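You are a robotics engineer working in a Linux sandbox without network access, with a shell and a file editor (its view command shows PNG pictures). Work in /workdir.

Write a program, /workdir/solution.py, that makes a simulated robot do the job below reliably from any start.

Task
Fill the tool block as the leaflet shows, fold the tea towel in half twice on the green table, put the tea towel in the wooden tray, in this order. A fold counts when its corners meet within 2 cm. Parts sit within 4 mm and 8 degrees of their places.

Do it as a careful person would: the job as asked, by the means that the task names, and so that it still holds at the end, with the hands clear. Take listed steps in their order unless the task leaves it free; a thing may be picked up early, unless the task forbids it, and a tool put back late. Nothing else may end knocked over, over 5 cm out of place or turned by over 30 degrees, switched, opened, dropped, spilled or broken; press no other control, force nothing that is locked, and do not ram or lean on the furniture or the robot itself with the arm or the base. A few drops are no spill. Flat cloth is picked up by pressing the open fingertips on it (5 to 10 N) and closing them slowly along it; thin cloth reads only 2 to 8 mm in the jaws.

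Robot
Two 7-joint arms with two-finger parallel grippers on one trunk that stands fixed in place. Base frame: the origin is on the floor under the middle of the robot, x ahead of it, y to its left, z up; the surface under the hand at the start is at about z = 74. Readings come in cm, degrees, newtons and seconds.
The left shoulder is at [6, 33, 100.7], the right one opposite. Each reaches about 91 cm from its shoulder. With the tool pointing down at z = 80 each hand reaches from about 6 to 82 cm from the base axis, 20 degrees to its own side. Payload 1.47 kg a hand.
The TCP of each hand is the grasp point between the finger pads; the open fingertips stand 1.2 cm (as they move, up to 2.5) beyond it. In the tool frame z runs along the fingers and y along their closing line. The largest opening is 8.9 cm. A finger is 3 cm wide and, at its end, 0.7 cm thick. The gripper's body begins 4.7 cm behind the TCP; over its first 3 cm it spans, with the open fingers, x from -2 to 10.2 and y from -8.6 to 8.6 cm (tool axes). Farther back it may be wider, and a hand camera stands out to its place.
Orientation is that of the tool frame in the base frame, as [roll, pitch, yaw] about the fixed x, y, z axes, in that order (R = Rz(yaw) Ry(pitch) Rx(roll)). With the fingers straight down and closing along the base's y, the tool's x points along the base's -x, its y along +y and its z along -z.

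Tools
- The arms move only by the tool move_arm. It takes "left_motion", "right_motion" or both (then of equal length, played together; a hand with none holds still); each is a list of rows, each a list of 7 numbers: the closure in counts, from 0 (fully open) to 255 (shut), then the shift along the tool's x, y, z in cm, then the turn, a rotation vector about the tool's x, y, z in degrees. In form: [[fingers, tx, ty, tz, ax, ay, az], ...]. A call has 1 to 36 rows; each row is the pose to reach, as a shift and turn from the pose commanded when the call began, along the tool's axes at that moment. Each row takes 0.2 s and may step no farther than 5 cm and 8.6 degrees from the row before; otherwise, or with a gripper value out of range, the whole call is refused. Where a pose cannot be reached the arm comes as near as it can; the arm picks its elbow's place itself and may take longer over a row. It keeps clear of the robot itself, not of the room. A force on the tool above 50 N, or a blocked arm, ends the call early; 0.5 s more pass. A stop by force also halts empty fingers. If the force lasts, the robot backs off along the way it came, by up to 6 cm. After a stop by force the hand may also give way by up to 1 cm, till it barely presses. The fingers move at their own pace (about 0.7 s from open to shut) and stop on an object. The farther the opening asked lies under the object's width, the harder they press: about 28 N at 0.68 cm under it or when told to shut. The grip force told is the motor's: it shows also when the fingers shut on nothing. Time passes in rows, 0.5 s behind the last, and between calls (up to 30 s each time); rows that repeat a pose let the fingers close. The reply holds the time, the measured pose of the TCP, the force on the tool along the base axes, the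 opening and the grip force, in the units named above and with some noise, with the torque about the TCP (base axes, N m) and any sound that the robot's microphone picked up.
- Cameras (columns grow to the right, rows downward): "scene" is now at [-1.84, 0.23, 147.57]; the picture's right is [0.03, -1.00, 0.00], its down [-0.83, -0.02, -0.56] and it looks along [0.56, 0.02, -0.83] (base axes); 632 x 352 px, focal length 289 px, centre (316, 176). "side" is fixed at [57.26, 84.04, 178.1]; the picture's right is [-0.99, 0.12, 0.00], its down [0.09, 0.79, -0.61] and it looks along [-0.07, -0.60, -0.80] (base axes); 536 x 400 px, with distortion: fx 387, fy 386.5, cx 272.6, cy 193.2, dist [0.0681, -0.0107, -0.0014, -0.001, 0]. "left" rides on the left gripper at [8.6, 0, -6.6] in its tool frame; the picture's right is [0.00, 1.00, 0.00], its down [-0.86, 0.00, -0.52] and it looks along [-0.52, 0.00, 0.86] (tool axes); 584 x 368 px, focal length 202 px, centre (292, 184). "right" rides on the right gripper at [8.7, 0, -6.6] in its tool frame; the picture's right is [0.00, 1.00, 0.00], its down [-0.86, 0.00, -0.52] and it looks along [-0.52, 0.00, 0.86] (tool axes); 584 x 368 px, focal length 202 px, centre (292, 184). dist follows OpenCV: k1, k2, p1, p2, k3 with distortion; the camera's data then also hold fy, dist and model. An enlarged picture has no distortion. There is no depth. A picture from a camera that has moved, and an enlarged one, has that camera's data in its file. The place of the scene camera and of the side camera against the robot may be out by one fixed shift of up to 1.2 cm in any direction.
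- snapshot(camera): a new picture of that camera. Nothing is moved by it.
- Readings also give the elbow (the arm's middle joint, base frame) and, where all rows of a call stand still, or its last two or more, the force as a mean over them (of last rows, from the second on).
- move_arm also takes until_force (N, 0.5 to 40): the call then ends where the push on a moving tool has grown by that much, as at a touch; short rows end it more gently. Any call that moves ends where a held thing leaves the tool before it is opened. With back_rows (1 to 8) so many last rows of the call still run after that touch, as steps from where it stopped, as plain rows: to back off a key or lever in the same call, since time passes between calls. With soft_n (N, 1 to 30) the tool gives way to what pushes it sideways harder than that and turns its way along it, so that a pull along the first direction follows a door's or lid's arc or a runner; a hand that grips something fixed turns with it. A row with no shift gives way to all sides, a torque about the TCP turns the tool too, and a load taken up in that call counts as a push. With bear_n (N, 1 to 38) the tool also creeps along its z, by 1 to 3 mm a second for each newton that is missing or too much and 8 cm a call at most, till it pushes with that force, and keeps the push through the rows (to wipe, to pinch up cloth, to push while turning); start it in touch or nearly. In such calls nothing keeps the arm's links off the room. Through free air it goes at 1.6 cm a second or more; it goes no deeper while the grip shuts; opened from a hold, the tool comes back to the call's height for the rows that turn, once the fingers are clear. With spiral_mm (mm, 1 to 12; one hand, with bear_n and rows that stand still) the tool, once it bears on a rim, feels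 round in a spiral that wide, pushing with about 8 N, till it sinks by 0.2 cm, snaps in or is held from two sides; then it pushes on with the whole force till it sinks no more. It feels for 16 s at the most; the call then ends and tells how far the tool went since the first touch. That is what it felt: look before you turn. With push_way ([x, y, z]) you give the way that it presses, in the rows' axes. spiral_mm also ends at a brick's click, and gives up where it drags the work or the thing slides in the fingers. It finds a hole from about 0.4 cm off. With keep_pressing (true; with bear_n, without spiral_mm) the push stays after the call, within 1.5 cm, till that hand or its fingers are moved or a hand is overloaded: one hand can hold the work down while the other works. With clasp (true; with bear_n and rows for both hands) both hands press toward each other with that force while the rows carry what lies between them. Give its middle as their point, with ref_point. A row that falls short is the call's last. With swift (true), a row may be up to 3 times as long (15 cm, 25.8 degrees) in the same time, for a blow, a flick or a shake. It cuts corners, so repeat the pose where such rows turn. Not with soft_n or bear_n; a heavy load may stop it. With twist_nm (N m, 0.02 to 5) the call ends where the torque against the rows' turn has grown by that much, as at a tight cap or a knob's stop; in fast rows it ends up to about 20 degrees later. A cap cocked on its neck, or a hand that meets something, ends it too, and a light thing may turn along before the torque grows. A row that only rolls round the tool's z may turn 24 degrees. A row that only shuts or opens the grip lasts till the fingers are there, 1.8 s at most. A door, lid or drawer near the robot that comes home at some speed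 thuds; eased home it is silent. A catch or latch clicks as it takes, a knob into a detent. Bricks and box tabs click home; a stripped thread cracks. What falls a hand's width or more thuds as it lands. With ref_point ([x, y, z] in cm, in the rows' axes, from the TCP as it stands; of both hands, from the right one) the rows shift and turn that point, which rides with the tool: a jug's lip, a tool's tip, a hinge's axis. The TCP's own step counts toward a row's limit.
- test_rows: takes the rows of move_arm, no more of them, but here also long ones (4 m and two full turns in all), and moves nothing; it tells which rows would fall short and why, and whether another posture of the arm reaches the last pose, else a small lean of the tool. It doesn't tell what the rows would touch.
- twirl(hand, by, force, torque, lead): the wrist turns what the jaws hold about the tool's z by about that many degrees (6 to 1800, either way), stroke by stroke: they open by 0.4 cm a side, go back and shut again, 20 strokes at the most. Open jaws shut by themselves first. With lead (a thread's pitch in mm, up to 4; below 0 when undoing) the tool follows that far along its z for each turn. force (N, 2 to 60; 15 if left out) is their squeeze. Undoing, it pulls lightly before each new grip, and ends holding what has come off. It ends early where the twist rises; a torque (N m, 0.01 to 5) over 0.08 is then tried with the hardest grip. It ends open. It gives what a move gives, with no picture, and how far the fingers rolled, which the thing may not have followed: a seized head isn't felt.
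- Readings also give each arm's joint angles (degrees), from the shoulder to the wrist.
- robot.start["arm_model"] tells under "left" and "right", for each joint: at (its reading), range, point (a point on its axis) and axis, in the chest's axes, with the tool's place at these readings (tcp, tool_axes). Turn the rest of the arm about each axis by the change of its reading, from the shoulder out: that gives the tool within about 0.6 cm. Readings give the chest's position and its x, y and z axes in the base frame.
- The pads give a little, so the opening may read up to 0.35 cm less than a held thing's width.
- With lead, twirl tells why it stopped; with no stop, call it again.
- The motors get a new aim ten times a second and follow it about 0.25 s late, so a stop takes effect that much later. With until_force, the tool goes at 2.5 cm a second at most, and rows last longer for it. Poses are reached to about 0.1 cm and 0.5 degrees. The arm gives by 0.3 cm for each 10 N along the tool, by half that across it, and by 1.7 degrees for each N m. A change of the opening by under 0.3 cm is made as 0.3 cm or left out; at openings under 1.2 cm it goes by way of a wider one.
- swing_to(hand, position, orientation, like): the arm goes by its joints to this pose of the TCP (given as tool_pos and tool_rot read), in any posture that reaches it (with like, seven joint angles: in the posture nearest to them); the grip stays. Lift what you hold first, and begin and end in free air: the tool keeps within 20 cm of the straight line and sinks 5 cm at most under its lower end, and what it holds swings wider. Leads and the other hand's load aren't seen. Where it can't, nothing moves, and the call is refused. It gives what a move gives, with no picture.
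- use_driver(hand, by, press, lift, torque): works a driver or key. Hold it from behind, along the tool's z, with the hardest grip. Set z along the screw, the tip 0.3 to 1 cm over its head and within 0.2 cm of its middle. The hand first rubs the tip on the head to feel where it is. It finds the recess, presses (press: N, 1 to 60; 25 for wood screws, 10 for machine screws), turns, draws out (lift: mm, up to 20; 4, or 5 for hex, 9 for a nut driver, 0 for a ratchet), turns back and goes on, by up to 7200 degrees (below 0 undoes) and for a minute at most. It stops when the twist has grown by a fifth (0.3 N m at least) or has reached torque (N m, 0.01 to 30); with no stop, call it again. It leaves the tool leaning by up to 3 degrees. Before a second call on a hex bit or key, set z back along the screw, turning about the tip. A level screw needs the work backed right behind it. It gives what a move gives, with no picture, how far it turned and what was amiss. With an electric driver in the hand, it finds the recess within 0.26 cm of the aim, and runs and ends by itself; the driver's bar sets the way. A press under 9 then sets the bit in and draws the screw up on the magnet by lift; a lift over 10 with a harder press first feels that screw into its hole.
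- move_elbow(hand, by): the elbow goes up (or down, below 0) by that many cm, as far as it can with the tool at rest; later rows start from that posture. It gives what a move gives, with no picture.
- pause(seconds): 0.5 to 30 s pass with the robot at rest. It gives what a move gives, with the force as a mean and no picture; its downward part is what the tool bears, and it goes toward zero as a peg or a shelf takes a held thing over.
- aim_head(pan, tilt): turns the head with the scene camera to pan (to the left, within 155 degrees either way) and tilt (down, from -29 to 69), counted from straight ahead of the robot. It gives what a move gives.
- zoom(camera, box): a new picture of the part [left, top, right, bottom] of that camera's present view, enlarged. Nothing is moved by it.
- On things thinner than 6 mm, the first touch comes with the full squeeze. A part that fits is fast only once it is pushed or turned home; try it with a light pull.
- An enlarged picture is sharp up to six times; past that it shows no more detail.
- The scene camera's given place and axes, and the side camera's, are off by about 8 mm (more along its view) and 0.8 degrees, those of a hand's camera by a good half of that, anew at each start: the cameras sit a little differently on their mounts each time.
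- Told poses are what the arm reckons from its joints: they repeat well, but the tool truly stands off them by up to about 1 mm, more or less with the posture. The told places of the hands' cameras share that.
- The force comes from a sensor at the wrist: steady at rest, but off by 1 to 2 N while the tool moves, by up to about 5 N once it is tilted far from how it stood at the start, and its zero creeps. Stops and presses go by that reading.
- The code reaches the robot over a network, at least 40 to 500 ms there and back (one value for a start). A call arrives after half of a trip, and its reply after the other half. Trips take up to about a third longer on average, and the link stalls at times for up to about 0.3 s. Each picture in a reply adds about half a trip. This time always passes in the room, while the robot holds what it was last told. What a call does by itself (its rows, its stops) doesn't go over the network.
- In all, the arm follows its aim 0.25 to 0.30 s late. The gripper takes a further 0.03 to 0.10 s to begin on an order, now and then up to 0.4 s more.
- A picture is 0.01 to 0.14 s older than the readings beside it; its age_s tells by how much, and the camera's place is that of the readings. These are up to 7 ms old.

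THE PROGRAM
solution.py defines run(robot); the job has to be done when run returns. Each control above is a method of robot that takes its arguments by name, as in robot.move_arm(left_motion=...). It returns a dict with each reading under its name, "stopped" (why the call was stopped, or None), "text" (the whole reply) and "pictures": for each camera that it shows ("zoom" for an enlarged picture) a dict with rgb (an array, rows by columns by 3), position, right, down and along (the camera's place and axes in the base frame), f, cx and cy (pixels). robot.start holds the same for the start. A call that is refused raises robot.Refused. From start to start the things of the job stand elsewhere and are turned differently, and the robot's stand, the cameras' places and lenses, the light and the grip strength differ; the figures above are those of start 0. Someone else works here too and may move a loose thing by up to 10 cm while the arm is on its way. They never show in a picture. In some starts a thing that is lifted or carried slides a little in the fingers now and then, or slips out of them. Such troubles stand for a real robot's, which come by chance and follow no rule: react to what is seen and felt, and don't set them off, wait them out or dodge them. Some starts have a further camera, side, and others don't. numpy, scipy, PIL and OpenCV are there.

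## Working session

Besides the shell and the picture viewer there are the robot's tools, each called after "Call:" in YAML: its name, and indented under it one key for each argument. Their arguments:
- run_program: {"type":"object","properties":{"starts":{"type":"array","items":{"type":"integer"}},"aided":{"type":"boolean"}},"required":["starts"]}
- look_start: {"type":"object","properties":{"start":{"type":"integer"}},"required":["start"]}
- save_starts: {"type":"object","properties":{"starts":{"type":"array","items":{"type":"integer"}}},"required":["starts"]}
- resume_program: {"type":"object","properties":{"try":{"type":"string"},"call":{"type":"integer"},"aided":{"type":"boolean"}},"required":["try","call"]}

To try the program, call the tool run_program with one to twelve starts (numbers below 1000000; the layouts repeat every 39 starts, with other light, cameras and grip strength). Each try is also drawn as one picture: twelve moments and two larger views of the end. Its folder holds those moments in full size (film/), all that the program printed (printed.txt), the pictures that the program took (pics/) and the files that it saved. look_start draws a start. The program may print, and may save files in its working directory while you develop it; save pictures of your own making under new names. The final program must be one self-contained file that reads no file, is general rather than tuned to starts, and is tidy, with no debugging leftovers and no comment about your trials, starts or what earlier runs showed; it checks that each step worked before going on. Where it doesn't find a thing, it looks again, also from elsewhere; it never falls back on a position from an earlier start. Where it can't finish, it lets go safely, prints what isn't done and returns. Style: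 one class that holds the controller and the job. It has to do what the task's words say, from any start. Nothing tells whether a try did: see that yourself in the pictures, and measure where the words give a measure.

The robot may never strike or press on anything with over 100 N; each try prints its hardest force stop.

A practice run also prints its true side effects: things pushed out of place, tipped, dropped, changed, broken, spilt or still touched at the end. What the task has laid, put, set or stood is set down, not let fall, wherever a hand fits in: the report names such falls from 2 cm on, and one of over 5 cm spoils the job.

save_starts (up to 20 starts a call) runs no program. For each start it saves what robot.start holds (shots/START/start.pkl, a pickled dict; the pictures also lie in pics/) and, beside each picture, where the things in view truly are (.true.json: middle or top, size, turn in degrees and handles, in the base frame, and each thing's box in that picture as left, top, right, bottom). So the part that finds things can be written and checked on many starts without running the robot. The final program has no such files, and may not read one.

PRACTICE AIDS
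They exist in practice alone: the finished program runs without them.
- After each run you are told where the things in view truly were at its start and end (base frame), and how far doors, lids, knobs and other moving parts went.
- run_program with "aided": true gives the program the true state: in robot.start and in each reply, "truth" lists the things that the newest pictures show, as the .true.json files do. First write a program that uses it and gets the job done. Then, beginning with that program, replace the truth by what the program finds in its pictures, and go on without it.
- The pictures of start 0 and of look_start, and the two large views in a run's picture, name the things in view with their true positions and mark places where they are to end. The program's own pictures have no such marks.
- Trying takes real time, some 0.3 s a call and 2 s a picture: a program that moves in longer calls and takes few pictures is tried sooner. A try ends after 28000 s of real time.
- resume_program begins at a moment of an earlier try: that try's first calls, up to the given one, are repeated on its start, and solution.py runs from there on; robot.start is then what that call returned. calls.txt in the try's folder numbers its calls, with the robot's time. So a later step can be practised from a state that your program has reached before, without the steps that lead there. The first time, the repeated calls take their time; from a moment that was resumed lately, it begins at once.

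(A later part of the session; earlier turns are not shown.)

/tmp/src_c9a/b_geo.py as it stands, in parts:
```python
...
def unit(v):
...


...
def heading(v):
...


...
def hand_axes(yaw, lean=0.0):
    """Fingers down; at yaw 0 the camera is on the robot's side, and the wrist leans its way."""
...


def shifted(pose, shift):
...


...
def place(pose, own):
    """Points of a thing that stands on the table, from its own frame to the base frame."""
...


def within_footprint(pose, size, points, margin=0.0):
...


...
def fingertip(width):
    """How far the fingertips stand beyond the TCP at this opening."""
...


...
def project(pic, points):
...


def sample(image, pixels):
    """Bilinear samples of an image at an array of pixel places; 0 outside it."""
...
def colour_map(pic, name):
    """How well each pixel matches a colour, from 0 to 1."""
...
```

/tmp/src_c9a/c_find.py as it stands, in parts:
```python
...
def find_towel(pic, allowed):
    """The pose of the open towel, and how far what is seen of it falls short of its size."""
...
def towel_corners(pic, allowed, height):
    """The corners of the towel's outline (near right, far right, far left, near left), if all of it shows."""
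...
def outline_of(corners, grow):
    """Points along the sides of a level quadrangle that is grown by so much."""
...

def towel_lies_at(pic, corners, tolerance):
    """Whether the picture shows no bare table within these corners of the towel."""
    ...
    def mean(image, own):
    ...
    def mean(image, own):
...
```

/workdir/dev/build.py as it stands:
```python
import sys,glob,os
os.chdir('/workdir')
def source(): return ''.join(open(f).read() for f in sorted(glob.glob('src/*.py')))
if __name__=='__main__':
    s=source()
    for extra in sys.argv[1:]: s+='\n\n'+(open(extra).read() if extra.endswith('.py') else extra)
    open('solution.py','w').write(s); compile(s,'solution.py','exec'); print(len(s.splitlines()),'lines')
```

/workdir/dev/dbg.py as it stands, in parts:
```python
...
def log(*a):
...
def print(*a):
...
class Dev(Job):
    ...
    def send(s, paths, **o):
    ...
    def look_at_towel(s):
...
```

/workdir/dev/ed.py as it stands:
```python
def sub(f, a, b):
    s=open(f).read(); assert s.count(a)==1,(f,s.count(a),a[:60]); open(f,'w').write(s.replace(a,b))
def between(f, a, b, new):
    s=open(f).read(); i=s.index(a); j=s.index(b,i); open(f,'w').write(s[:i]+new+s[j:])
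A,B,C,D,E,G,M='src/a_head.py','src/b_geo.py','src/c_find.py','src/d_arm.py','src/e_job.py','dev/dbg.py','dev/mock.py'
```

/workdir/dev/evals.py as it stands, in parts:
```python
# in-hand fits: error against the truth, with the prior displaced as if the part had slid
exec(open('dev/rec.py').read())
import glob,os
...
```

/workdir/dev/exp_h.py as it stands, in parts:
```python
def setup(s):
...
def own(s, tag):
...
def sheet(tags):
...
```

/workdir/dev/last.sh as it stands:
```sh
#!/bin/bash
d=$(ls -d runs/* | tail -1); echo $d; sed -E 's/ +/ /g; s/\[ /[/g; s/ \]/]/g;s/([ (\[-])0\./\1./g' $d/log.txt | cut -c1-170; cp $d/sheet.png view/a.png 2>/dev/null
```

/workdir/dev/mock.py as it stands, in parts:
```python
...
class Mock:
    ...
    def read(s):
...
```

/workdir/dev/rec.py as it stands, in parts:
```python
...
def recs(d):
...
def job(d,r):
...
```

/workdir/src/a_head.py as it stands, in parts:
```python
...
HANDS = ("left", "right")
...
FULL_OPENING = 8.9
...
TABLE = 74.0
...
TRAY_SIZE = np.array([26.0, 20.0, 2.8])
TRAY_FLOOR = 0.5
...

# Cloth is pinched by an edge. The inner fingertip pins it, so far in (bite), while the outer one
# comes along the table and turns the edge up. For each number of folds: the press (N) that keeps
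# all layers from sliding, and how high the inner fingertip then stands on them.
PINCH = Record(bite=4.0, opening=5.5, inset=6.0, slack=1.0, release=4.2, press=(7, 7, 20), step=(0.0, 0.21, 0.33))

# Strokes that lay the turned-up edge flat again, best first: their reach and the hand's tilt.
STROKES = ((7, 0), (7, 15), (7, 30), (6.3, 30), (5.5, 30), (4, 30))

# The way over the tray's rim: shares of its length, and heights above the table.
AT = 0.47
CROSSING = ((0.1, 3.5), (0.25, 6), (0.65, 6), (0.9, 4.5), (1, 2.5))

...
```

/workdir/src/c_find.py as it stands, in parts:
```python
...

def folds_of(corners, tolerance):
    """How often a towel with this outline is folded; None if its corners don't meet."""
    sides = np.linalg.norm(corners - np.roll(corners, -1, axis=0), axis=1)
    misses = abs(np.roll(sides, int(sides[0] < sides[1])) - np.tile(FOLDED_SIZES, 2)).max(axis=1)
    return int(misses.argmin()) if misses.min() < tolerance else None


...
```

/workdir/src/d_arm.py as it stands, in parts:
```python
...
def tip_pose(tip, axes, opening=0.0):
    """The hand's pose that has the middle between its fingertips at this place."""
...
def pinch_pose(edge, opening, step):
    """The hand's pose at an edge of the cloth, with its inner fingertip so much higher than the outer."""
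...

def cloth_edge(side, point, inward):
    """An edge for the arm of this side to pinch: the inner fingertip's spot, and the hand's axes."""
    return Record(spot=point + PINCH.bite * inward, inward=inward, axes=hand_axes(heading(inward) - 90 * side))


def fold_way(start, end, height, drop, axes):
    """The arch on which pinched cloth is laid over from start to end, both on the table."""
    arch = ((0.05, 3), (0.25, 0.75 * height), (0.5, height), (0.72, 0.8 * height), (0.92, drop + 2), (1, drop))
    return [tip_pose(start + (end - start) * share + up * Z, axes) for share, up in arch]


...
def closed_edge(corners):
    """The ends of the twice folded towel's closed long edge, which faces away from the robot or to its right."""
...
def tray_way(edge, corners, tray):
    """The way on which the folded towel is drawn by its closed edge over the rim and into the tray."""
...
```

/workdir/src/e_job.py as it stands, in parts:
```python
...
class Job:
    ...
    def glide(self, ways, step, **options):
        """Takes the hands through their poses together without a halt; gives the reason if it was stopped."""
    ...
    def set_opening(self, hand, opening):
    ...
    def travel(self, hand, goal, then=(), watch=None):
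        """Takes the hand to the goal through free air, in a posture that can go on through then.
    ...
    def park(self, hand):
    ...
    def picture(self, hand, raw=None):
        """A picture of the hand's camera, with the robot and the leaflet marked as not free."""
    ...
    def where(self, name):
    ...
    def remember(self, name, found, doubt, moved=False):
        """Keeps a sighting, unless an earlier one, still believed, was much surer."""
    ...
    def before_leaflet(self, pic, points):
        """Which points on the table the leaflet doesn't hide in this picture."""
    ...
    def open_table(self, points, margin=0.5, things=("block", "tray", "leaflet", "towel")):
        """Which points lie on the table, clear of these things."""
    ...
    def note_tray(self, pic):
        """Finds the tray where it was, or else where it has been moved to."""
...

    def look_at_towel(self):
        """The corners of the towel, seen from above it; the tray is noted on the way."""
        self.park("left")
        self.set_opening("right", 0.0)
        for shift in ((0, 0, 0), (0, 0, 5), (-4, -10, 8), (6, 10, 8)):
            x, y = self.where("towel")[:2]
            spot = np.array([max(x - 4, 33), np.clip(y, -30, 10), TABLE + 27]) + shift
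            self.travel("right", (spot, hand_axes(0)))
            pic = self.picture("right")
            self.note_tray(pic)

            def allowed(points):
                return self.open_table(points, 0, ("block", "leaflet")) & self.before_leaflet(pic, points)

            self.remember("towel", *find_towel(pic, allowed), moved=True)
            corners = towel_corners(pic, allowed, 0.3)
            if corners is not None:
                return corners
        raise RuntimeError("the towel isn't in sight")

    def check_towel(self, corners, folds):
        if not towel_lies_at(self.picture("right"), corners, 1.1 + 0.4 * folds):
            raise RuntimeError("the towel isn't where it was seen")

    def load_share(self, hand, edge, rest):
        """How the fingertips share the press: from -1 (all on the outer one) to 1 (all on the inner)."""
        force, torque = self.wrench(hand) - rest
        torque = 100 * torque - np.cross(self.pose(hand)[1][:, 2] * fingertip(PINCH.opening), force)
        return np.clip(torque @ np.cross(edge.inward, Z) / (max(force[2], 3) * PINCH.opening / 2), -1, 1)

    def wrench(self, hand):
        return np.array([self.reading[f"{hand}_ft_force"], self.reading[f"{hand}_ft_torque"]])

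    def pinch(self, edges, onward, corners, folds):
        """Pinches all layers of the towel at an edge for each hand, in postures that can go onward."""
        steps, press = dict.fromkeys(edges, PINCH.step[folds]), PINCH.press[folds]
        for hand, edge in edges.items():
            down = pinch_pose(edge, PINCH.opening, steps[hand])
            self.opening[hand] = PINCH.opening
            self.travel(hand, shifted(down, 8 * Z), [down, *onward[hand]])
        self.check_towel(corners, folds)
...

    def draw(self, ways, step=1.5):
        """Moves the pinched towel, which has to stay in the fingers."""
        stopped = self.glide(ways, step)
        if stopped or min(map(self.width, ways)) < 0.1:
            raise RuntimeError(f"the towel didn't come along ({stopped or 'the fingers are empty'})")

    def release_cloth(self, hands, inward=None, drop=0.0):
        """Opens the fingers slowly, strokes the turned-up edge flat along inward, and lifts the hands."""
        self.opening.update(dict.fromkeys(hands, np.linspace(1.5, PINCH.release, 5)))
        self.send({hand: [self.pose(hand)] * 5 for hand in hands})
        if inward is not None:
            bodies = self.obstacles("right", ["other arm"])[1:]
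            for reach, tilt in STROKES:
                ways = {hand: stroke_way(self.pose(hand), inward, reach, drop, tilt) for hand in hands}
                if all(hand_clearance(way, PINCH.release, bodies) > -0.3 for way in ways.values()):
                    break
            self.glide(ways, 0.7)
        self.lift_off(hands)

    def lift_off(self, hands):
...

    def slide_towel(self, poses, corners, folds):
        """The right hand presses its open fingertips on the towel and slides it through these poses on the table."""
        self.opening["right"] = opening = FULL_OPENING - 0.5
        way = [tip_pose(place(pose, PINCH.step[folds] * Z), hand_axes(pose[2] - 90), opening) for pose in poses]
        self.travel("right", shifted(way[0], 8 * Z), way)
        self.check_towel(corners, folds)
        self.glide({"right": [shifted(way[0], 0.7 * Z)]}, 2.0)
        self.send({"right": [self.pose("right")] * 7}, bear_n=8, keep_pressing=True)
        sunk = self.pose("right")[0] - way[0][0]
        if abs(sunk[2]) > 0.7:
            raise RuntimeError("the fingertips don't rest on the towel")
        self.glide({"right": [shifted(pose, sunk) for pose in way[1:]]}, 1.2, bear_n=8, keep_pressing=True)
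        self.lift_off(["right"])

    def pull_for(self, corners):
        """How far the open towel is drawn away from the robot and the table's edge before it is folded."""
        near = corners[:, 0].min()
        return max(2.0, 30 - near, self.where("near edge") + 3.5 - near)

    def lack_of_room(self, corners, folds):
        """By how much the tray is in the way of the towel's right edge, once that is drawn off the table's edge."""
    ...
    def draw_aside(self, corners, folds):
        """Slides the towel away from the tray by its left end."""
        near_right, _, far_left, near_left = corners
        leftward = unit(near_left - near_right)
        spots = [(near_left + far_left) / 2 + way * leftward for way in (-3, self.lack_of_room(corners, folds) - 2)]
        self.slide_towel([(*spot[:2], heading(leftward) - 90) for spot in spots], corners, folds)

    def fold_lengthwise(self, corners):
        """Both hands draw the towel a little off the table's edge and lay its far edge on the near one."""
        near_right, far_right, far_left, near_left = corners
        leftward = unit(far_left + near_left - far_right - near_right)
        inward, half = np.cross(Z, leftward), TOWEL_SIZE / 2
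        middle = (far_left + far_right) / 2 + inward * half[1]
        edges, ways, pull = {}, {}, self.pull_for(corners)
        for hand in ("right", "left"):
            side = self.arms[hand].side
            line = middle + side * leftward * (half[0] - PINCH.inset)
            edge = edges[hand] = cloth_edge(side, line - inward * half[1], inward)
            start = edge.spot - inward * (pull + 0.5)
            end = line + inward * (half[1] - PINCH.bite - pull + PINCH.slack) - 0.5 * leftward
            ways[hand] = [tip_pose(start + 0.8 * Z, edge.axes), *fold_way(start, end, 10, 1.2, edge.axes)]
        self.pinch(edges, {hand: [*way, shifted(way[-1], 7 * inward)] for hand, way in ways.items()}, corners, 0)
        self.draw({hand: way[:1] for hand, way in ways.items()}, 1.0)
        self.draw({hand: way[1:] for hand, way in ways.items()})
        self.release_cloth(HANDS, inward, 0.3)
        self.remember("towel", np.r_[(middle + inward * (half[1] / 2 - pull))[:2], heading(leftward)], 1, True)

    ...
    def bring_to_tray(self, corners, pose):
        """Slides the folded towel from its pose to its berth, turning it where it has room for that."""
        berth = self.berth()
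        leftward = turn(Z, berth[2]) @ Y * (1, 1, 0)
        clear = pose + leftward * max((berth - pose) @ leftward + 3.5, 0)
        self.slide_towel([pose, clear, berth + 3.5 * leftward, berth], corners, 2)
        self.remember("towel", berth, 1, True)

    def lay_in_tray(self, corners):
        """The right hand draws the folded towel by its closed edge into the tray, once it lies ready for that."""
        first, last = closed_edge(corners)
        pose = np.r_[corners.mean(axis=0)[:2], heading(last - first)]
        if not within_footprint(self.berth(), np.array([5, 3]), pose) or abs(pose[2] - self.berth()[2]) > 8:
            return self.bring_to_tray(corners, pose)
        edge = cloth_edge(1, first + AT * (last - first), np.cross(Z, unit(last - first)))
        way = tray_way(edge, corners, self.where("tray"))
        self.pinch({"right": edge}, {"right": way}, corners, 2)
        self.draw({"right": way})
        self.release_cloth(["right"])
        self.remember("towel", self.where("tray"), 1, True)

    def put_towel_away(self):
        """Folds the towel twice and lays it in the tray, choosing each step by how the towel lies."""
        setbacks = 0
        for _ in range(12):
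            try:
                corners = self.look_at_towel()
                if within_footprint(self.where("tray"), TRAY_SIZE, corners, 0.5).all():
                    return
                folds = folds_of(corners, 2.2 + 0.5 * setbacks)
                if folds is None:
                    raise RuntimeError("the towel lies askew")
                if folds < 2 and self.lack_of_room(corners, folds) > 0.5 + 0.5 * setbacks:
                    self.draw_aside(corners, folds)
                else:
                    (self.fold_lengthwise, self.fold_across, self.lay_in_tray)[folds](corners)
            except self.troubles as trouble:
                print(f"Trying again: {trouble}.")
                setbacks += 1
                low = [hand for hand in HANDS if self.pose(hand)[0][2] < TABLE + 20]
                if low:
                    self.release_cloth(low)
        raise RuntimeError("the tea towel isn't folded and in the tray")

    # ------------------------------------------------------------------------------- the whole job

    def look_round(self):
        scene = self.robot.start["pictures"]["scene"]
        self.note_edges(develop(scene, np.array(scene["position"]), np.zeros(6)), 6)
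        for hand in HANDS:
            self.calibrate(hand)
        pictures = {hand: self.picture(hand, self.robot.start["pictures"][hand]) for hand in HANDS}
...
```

View /workdir/view/a.png

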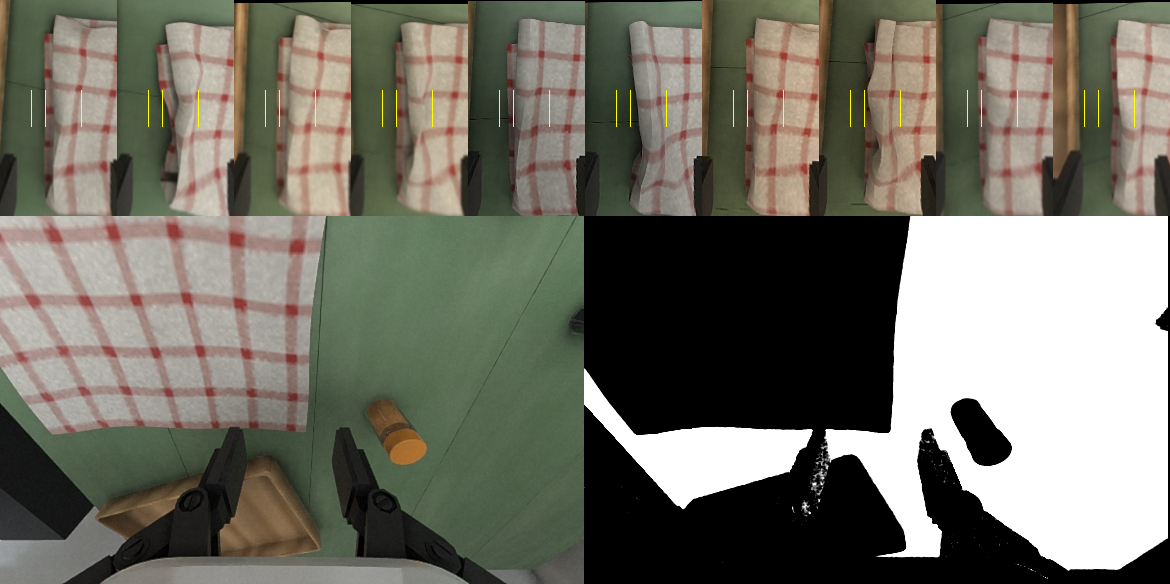

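```bash
cd /workdir; cat > dev/exp_l.py <<'E'
def MAIN(s):
    setup(s); c = s.look_at_towel(); first, last = closed_edge(c); along = unit(last - first); inw = np.cross(Z, along); mid = c.mean(axis=0)
    W, P = V.get('W', 7), V.get('press', 10)
    spot = mid + V.get('a', 0) * along + V.get('b', 0) * inw + .3 * Z
    axes = hand_axes(heading(along) - 90 * V.get('long', 0)); tray = s.where('tray')
    goal = place(tray, TRAY_FLOOR * Z) + (spot - mid) + V.get('over', 0) * -inw
    way = [tip_pose(spot + (goal - spot) * k * (1, 1, 0) + h * Z, axes) for k, h in V['way']]
    s.opening['right'] = W; down = tip_pose(spot, axes, W)
    s.travel('right', shifted(down, 8 * Z), [down, *way]); s.glide({'right': [shifted(down, .7 * Z)]}, 2)
    s.send({'right': [s.pose('right')] * 7}, bear_n=P); sunk = s.pose('right')[0] - down[0]
    ops = np.r_[np.linspace(W, 0, 18)[1:], 0, 0]; s.opening['right'] = ops
    if s.send({'right': [shifted(tip_pose(spot, axes, o), sunk) for o in ops]}, bear_n=P): s.send({'right': [s.pose('right')] * 3})
    own(s, 'pinch'); tags = []
    for k, pose in enumerate(way):
        s.glide({'right': [pose]}, 1.5); own(s, f'{k}'); tags.append(k)
    s.send({'right': [s.pose('right')] * 10}, bear_n=P * .8); sunk = s.pose('right')[0] - tip_pose(goal, axes)[0]; own(s, 'down'); log(sunk)
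    ops = np.r_[np.linspace(1.5, W + V.get('more', 0), 16), W + V.get('more', 0)]; s.opening['right'] = ops
    s.send({'right': [shifted(tip_pose(goal, axes, o), sunk) for o in ops]}, bear_n=P * .8); own(s, 'open')
    s.lift_off(['right']); own(s, 'end'); sheet(['pinch', *tags, 'down', 'open', 'end'])
E
cat > dev/x.sh <<'E'
#!/bin/bash
python dev/build.py dev/dbg.py dev/exp_h.py dev/exp_$1.py "V=dict($2)" dev/resume.py >/dev/null
E
dev/x.sh l "way=((0,3),(0,7.5),(1,7.5),(1,1.2))"
```

```text
(no output)
```

Call:
resume_program:
  try: "043_start7801"
  call: 48
  aided: true

```text
start 7801: the program ran to its end; ended at 154 s after 27 calls; force stops 0; side effects: none; picture: runs/048_start7801/film.png
truly, at the start (base frame, cm): tool block middle [61.5, 37.5, 76.0], turned -90.0 degrees; little spade middle [40.7, 29.3, 74.7], turned 171.0 degrees; little rake middle [31.8, 28.1, 74.7], turned 173.0 degrees; little tamper middle [45.3, 33.1, 74.7], turned -180.0 degrees; little brush middle [36.1, 31.4, 74.7], turned -180.0 degrees; little dibber middle [50.0, 26.7, 74.7], turned 167.0 degrees; gravel vial middle [78.3, -8.0, 77.0], turned -59.0 degrees; sand vial middle [63.2, -1.7, 77.0], turned -170.0 degrees; charcoal vial middle [73.3, -16.1, 77.0], turned 92.0 degrees; chalk vial middle [69.7, 6.3, 77.0], turned 8.0 degrees; bark vial middle [69.9, -1.0, 77.0], turned 100.0 degrees; tea towel middle [43.7, -1.8, 74.1], its own corners [[27.3, -21.0, 74.1], [55.3, -23.5, 74.1], [59.4, 16.6, 74.1], [31.4, 19.1, 74.1]], 100% lying open; green table top [66.5, 0.0, 74.0], turned 90.0 degrees; wooden tray top [46.1, -38.9, 74.5], turned 99.0 degrees
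truly, at the end (base frame, cm): tool block middle [61.5, 37.5, 76.0], turned -90.0 degrees; little spade middle [40.7, 29.3, 74.7], turned 171.0 degrees; little rake middle [31.8, 28.1, 74.7], turned 173.0 degrees; little tamper middle [45.3, 33.1, 74.7], turned -180.0 degrees; little brush middle [36.1, 31.4, 74.7], turned -180.0 degrees; little dibber middle [50.0, 26.7, 74.7], turned 167.0 degrees; gravel vial middle [78.3, -8.0, 77.0], turned -59.0 degrees; sand vial middle [63.2, -1.7, 77.0], turned -170.0 degrees; charcoal vial middle [73.3, -16.1, 77.0], turned 92.0 degrees; chalk vial middle [69.7, 6.3, 77.0], turned 8.0 degrees; bark vial middle [69.9, -1.0, 77.0], turned 100.0 degrees; tea towel middle [45.9, -38.7, 76.0], its own corners [[37.9, -37.8, 74.8], [38.5, -36.5, 74.6], [37.5, -36.0, 74.6], [39.2, -32.9, 74.6]], 20% lying open; green table top [66.5, 0.0, 74.0], turned 90.0 degrees; wooden tray top [46.0, -38.9, 74.5], turned 99.0 degrees; wooden tray middle [46.0, -38.9, 75.4], turned -81.0 degrees; folded yellow t-shirt middle [51.5, 76.8, 77.1], turned -89.0 degrees
```

```bash
cd /workdir; dev/last.sh
```

```text
runs/048_start7801
[4 p2 t114] towel folds 2 sides [20.5 14.4 21. 14.2] miss [.2 -.2 .2] [-.4 .4 .3] [.6 .1 1.1] MAX 1.32 tray err [.6 .2 -1.] off [-1. -22.8]
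[6 p2 t123] swing right [1. 1. -. . -1. -. 1.]
pinch w .91 h .7 yaw 99 (5.2 9.6 .1) | (-.2 -.2 .2) (.6 .1 .4) (.6 -1.0 .5) MAX 1.24
0 w .77 h 2.7 yaw 99 (4.6 9.6 .1) | (-.2 -.1 .2) (.4 .2 .0) (.8 -1.1 .5) MAX 1.53
1 w .77 h 7.7 yaw 99 (3.5 7.7 1.9) | (1.5 -.1 1.7) (2.4 -2.4 .3) (2.0 -3.1 1.1) MAX 3.84
2 w .77 h 7.7 yaw 99 (4.1 8.3 2.3) | (.6 .0 1.2) (1.9 -2.4 -.2) (1.4 -3.7 .6) MAX 3.99
3 w .79 h 1.9 yaw 99 (3.0 7.7 .9) | (1.4 -1.4 -.3) (2.5 -.8 -.3) (4.5 -3.6 -.3) MAX 5.79
down w .79 h 2.0 yaw 99 (2.9 7.7 .9) | (1.4 -1.4 -.3) (2.6 -.8 -.3) (4.6 -3.7 -.3) MAX 5.87
[.19 .04 1.27]
open w 6.67 h .3 yaw 99 (2.4 8.4 .8) | (1.2 -1.0 -.2) (1.7 -.1 -.2) (4.5 -2.3 -.2) MAX 5.06
end w 7.01 h 9.2 yaw 99 (2.2 8.5 .8) | (1.2 -.8 -.2) (1.8 .1 -.2) (4.6 -2.1 -.2) MAX 5.07
[25 p10 t154] END real 206 cpu 2
```

View /workdir/view/a.png

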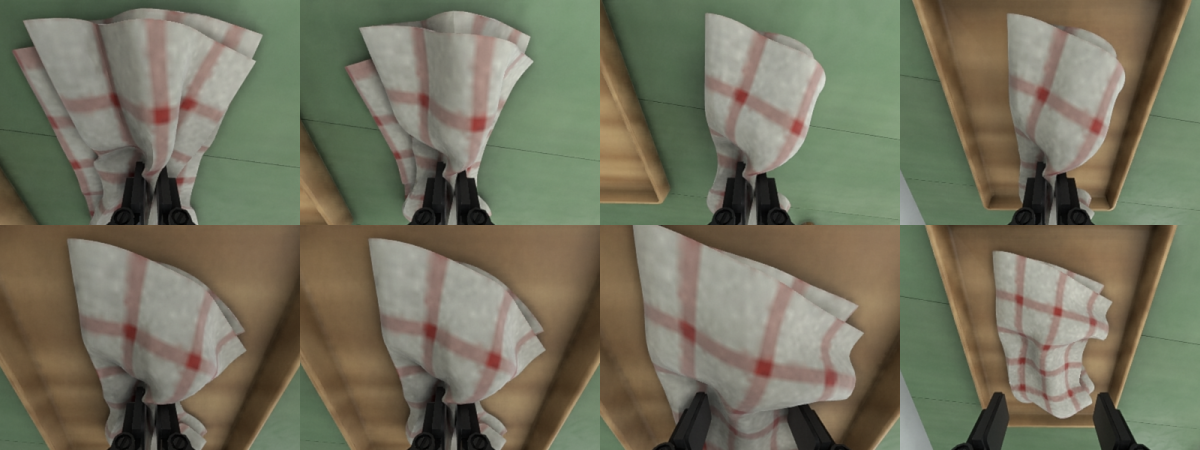

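```bash
cd /workdir; python - <<'E'
exec(open('dev/ed.py').read())
between(A,'# Cloth is pinched by an edge','# Strokes that','''# Cloth is pinched by an edge. The inner fingertip pins it, so far in (bite), while the outer one
# comes along the table and turns the edge up. For each number of folds: the bite, the press (N),
# how high the inner fingertip then stands on the layers, and its share of the press (see load_share).
PINCHES = (Record(bite=4.0, press=7, step=0.0, share=None), Record(bite=4.0, press=7, step=0.21, share=0.5),
           Record(bite=5.5, press=12, step=0.27, share=0.2))
INSET = 6.0
RELEASE = 4.2

''')
sub(A,'AT = 0.47\nCROSSING = ((0.1, 3.5), (0.25, 6), (0.65, 6), (0.9, 4.5), (1, 2.5))','CROSSING = ((0.15, 5.5), (0.65, 5.5), (0.9, 4.2), (1, 2.5))')
between(D,'def cloth_edge','def fold_way','''def cloth_edge(side, point, inward, folds):
    """An edge for the arm of this side to pinch: the inner fingertip's spot, the hand's axes and its opening."""
    bite = PINCHES[folds].bite
    return Record(spot=point + bite * inward, inward=inward, axes=hand_axes(heading(inward) - 90 * side),
                  bite=bite, opening=bite + 1.5)


''')
for f in (D,E):
    s=open(f).read().replace('PINCH.release','RELEASE').replace('PINCH.inset','INSET'); open(f,'w').write(s)
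between(E,'    def look_at_towel','    def draw(self','''    def look_at_towel(self):
        """The corners of the towel, seen from above it; the tray is noted on the way."""
        self.park("left")
        self.set_opening("right", 0.0)
        for shift in ((0, 0, 0), (0, 0, 5), (-4, -10, 8), (6, 10, 8)):
            x, y = self.where("towel")[:2]
            spot = np.array([max(x - 4, 33), np.clip(y + shift[1], self.where("right edge") + 25, 15), TABLE + 27])
            self.travel("right", (spot + np.multiply(shift, X + Z), hand_axes(0)))
            pic = self.picture("right")
            self.note_tray(pic)

            def allowed(points):
                return self.open_table(points, 0, ("block", "leaflet")) & self.before_leaflet(pic, points)

            self.remember("towel", *find_towel(pic, allowed), moved=True)
            in_tray = within_footprint(self.where("tray"), TRAY_SIZE, self.where("towel"))
            corners = towel_corners(pic, allowed, 1.3 if in_tray else 0.3)
            if corners is not None:
                return corners
        raise RuntimeError("the towel isn't in sight")

    def check_towel(self, corners):
        if not towel_lies_at(self.picture("right"), corners, 1.5 + 0.3 * self.failures["towel"]):
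            raise RuntimeError("the towel isn't where it was seen")

    def load_share(self, hand, edge, rest):
        """How the fingertips share the press: from -1 (all on the outer one) to 1 (all on the inner)."""
        force, torque = self.wrench(hand) - rest
        torque = 100 * torque - np.cross(self.pose(hand)[1][:, 2] * fingertip(edge.opening), force)
        return np.clip(torque @ np.cross(edge.inward, Z) / (max(force[2], 3) * edge.opening / 2), -1, 1)

    def wrench(self, hand):
        return np.array([self.reading[f"{hand}_ft_force"], self.reading[f"{hand}_ft_torque"]])

    def press_on(self, poses, force):
        """Presses the fingertips on the towel at these poses; gives how far they sank beyond them."""
        self.glide({hand: [shifted(pose, 0.6 * Z)] for hand, pose in poses.items()}, 2.0)
        self.send({hand: [self.pose(hand)] * 7 for hand in poses}, bear_n=force)
        sunk = {hand: self.pose(hand)[0] - pose[0] for hand, pose in poses.items()}
        if max(abs(shift[2]) for shift in sunk.values()) > 0.7:
            raise RuntimeError("the fingertips don't rest on the towel")
        return sunk

    def pinch(self, edges, onward, corners, folds):
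        """Pinches all layers of the towel at an edge for each hand, in postures that can go onward."""
        way, step = PINCHES[folds], PINCHES[folds].step
        for hand, edge in edges.items():
            down = pinch_pose(edge, edge.opening, step)
            self.opening[hand] = edge.opening
            self.travel(hand, shifted(down, 8 * Z), [down, *onward[hand]])
        self.check_towel(corners)
        rest = self.wrench("right")
        for tries_left in (2, 1, 0):
            sunk = self.press_on({hand: pinch_pose(edge, edge.opening, step) for hand, edge in edges.items()}, way.press)
            fault = self.load_share("right", edges["right"], rest) - way.share if folds else 0
            if not tries_left or abs(fault) < 0.4:
                break
            step += 0.13 * fault
        openings = np.r_[np.arange(edges["right"].opening - 0.4, 0, -0.4), 0, 0, 0]
        self.opening.update(dict.fromkeys(edges, openings))
        if self.send({hand: [shifted(pinch_pose(edge, opening, step), sunk[hand]) for opening in openings]
                      for hand, edge in edges.items()}, bear_n=way.press):
            self.send({hand: [self.pose(hand)] * 3 for hand in edges})
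        if min(map(self.width, edges)) < 0.1:
            raise RuntimeError("the fingers took no cloth")

''')
between(E,'    def slide_towel','    def pull_for','''    def slide_towel(self, poses, corners):
        """The right hand presses its open fingertips on the towel and slides it through these poses on the table."""
        self.opening["right"] = opening = FULL_OPENING - 0.5
        way = [tip_pose(place(pose, 0.2 * Z), hand_axes(pose[2] - 90), opening) for pose in poses]
        self.travel("right", shifted(way[0], 8 * Z), way)
        self.check_towel(corners)
        sunk = self.press_on({"right": way[0]}, 8)["right"]
        self.glide({"right": [shifted(pose, sunk) for pose in way[1:]]}, 1.2, bear_n=8)
        self.lift_off(["right"])

''')
sub(E,"for spot in spots], corners, folds)","for spot in spots], corners)")
sub(E,"berth + 3.5 * leftward, berth], corners, 2)","berth + 3.5 * leftward, berth], corners)")
sub(E,"line - inward * half[1], inward)","line - inward * half[1], inward, 0)")
sub(E,"(half[1] - PINCH.bite - pull + PINCH.slack) - 0.5 * leftward","(half[1] - edge.bite - pull + 0.82 - 0.33 * side) - 0.5 * leftward")
sub(E,"near_left + INSET * away, inward)","near_left + INSET * away, inward, 1)")
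sub(E,"end = near_right + (INSET - 0.3) * away - PINCH.bite * inward","end = near_right + (INSET + 0.2) * away - (edge.bite - 0.1) * inward")
between(E,'    def lay_in_tray','    # ------------------------------------------------------------------------------- the whole job','''    def lay_in_tray(self, corners):
        """The right hand draws the folded towel by its closed edge into the tray, once it lies ready for that."""
        first, last = closed_edge(corners)
        along, tray = unit(last - first), self.where("tray")
        pose, berth = np.r_[corners.mean(axis=0)[:2], heading(along)], self.berth()
        ready = within_footprint(berth, np.array([5, 3]), pose) and abs(pose[2] - berth[2]) < 8
        if not ready and not within_footprint(tray, TRAY_SIZE, outline_of(corners, -1)).any():
            return self.bring_to_tray(corners, pose)
        middle = (first + last) / 2 - 0.6 * along
        edge = cloth_edge(1, middle + Z * TRAY_FLOOR * within_footprint(tray, TRAY_SIZE, middle), np.cross(Z, along), 2)
        self.pinch({"right": edge}, {"right": tray_way(edge, corners, tray)}, corners, 2)
        self.draw({"right": [tip_pose(edge.spot + back * edge.inward + up * Z, edge.axes) for back, up in ((0, 2), (1.2, 5))]})
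        pic = self.picture("right")
        if not edge_is_lifted(pic, edge):
            self.draw({"right": [tip_pose(edge.spot + 2 * Z, edge.axes)]})
            raise RuntimeError("the lower layers stayed on the table")
        self.note_tray(pic)
        self.draw({"right": tray_way(edge, corners, self.where("tray"))})
        self.release_cloth(["right"])
        self.remember("towel", self.where("tray"), 1, True)

    def put_towel_away(self):
        """Folds the towel twice and lays it in the tray, choosing each step by how the towel lies."""
        for _ in range(14):
            try:
                corners, slack = self.look_at_towel(), 0.5 * self.failures["towel"]
                folds = folds_of(corners, 2.2 + slack)
                if within_footprint(self.where("tray"), TRAY_SIZE, corners, 1.0).all():
                    return
                if folds is None:
                    raise RuntimeError("the towel lies askew")
                if folds < 2 and self.lack_of_room(corners, folds) > 0.5 + slack:
                    self.draw_aside(corners, folds)
                else:
                    (self.fold_lengthwise, self.fold_across, self.lay_in_tray)[folds](corners)
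            except self.troubles as trouble:
                print(f"Trying again: {trouble}.")
                self.failures["towel"] += 1
                low = [hand for hand in HANDS if self.pose(hand)[0][2] < TABLE + 10]
                if low:
                    self.release_cloth(low)
        raise RuntimeError("the tea towel isn't folded and in the tray")

''')
sub(C,'def folds_of','''def edge_is_lifted(pic, edge):
    """Whether the picture shows no cloth left lying where a pinched edge has been."""
    along = np.cross(edge.inward, Z)
    pixels = project(pic, [edge.spot + (inside - edge.bite) * edge.inward + aside * along
                           for inside, aside in product((1.2, 1.6, 2.0), np.arange(0, 5, 0.5))])
    bare = sample(colour_map(pic, "green") + colour_map(pic, "wood"), pixels)[sample(pic.free, pixels) > 0.99]
    return (bare > 0.5).sum() >= 0.25 * len(bare)


def folds_of''')
E
cat > /tmp/a.py <<'E'
exec(open('dev/rec.py').read())
import glob
for d in sorted(glob.glob('runs/047*')):
    d=d[5:]; out=[]
    for k,r in enumerate(recs(d).values()):
        if 'edge' in r:
            first,last,spot=r['edge']; inw=np.cross(Z,unit(last-first)); j,pic=job(d,r); edge=Record(spot=spot,inward=inw,bite=(spot-first)@inw)
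            along = np.cross(edge.inward, Z)
            pixels = project(pic, [edge.spot + (inside - edge.bite) * edge.inward + aside * along for inside, aside in product((1.2, 1.6, 2.0), np.arange(0, 5, 0.5))])
            fr=sample(pic.free, pixels) > 0.99
            out.append(f"{edge_is_lifted(pic,edge)} n{fr.sum()} g{(sample(colour_map(pic,'green'),pixels)[fr]>.5).mean():.2f} w{(sample(colour_map(pic,'wood'),pixels)[fr]>.5).mean():.2f}")
    print(d,*out,sep=' | ')
E
python /tmp/a.py
```

```text
047_start15640 | True n30 g1.00 w0.00 | True n30 g1.00 w0.00 | True n30 g1.00 w0.00 | True n30 g1.00 w0.00 | True n30 g1.00 w0.00 | True n30 g1.00 w0.00
047_start15649 | False n30 g0.00 w0.00 | False n30 g0.00 w0.00 | True n30 g1.00 w0.00 | True n30 g1.00 w0.00 | True n30 g1.00 w0.00 | True n30 g1.00 w0.00
047_start15650
047_start15660 | True n30 g1.00 w0.00 | True n30 g1.00 w0.00 | True n30 g0.93 w0.00 | True n30 g1.00 w0.00 | True n30 g1.00 w0.00 | True n30 g1.00 w0.00
047_start15669 | True n30 g0.90 w0.00 | True n30 g0.87 w0.00 | True n30 g1.00 w0.00 | True n30 g1.00 w0.00 | False n27 g0.04 w0.00 | True n30 g1.00 w0.00
047_start15675 | True n28 g1.00 w0.00 | True n19 g1.00 w0.00 | True n30 g1.00 w0.00 | True n30 g1.00 w0.00 | True n30 g1.00 w0.00 | True n24 g0.00 w0.50
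```

```bash
cd /workdir; sed -i 's/return (bare > 0.5).sum() >= 0.25 \* len(bare)/return (bare > 0.5).sum() >= 0.45 * len(bare)/' src/c_find.py; cat > dev/tw.sh <<'E'
#!/bin/bash
for d in runs/$1_*; do echo "== ${d#*start}"; grep -vE "drawn|folds 0|END|left the tool|swing|hover| load|let go|block True|\] pick|seated|SLID|mounts|survey" $d/log.txt | head -${2:-14} | sed -E 's/ +/ /g; s/\[ /[/g; s/ \]/]/g;s/([ (\[-])0\./\1./g; s/\[[0-9]+ p[0-9]+ t[0-9]+\] //; s/towel folds/F/; s/sides \[[^]]*\]//; s/ err \[[^]]*\]//; s/ miss//; s/ tray off/ off/' | awk '/pinch/{printf "%s |", $0; next}{print}' | cut -c1-150; done
E
python dev/build.py dev/dbg.py dev/exp_t2.py
```

```text
2217 lines
```

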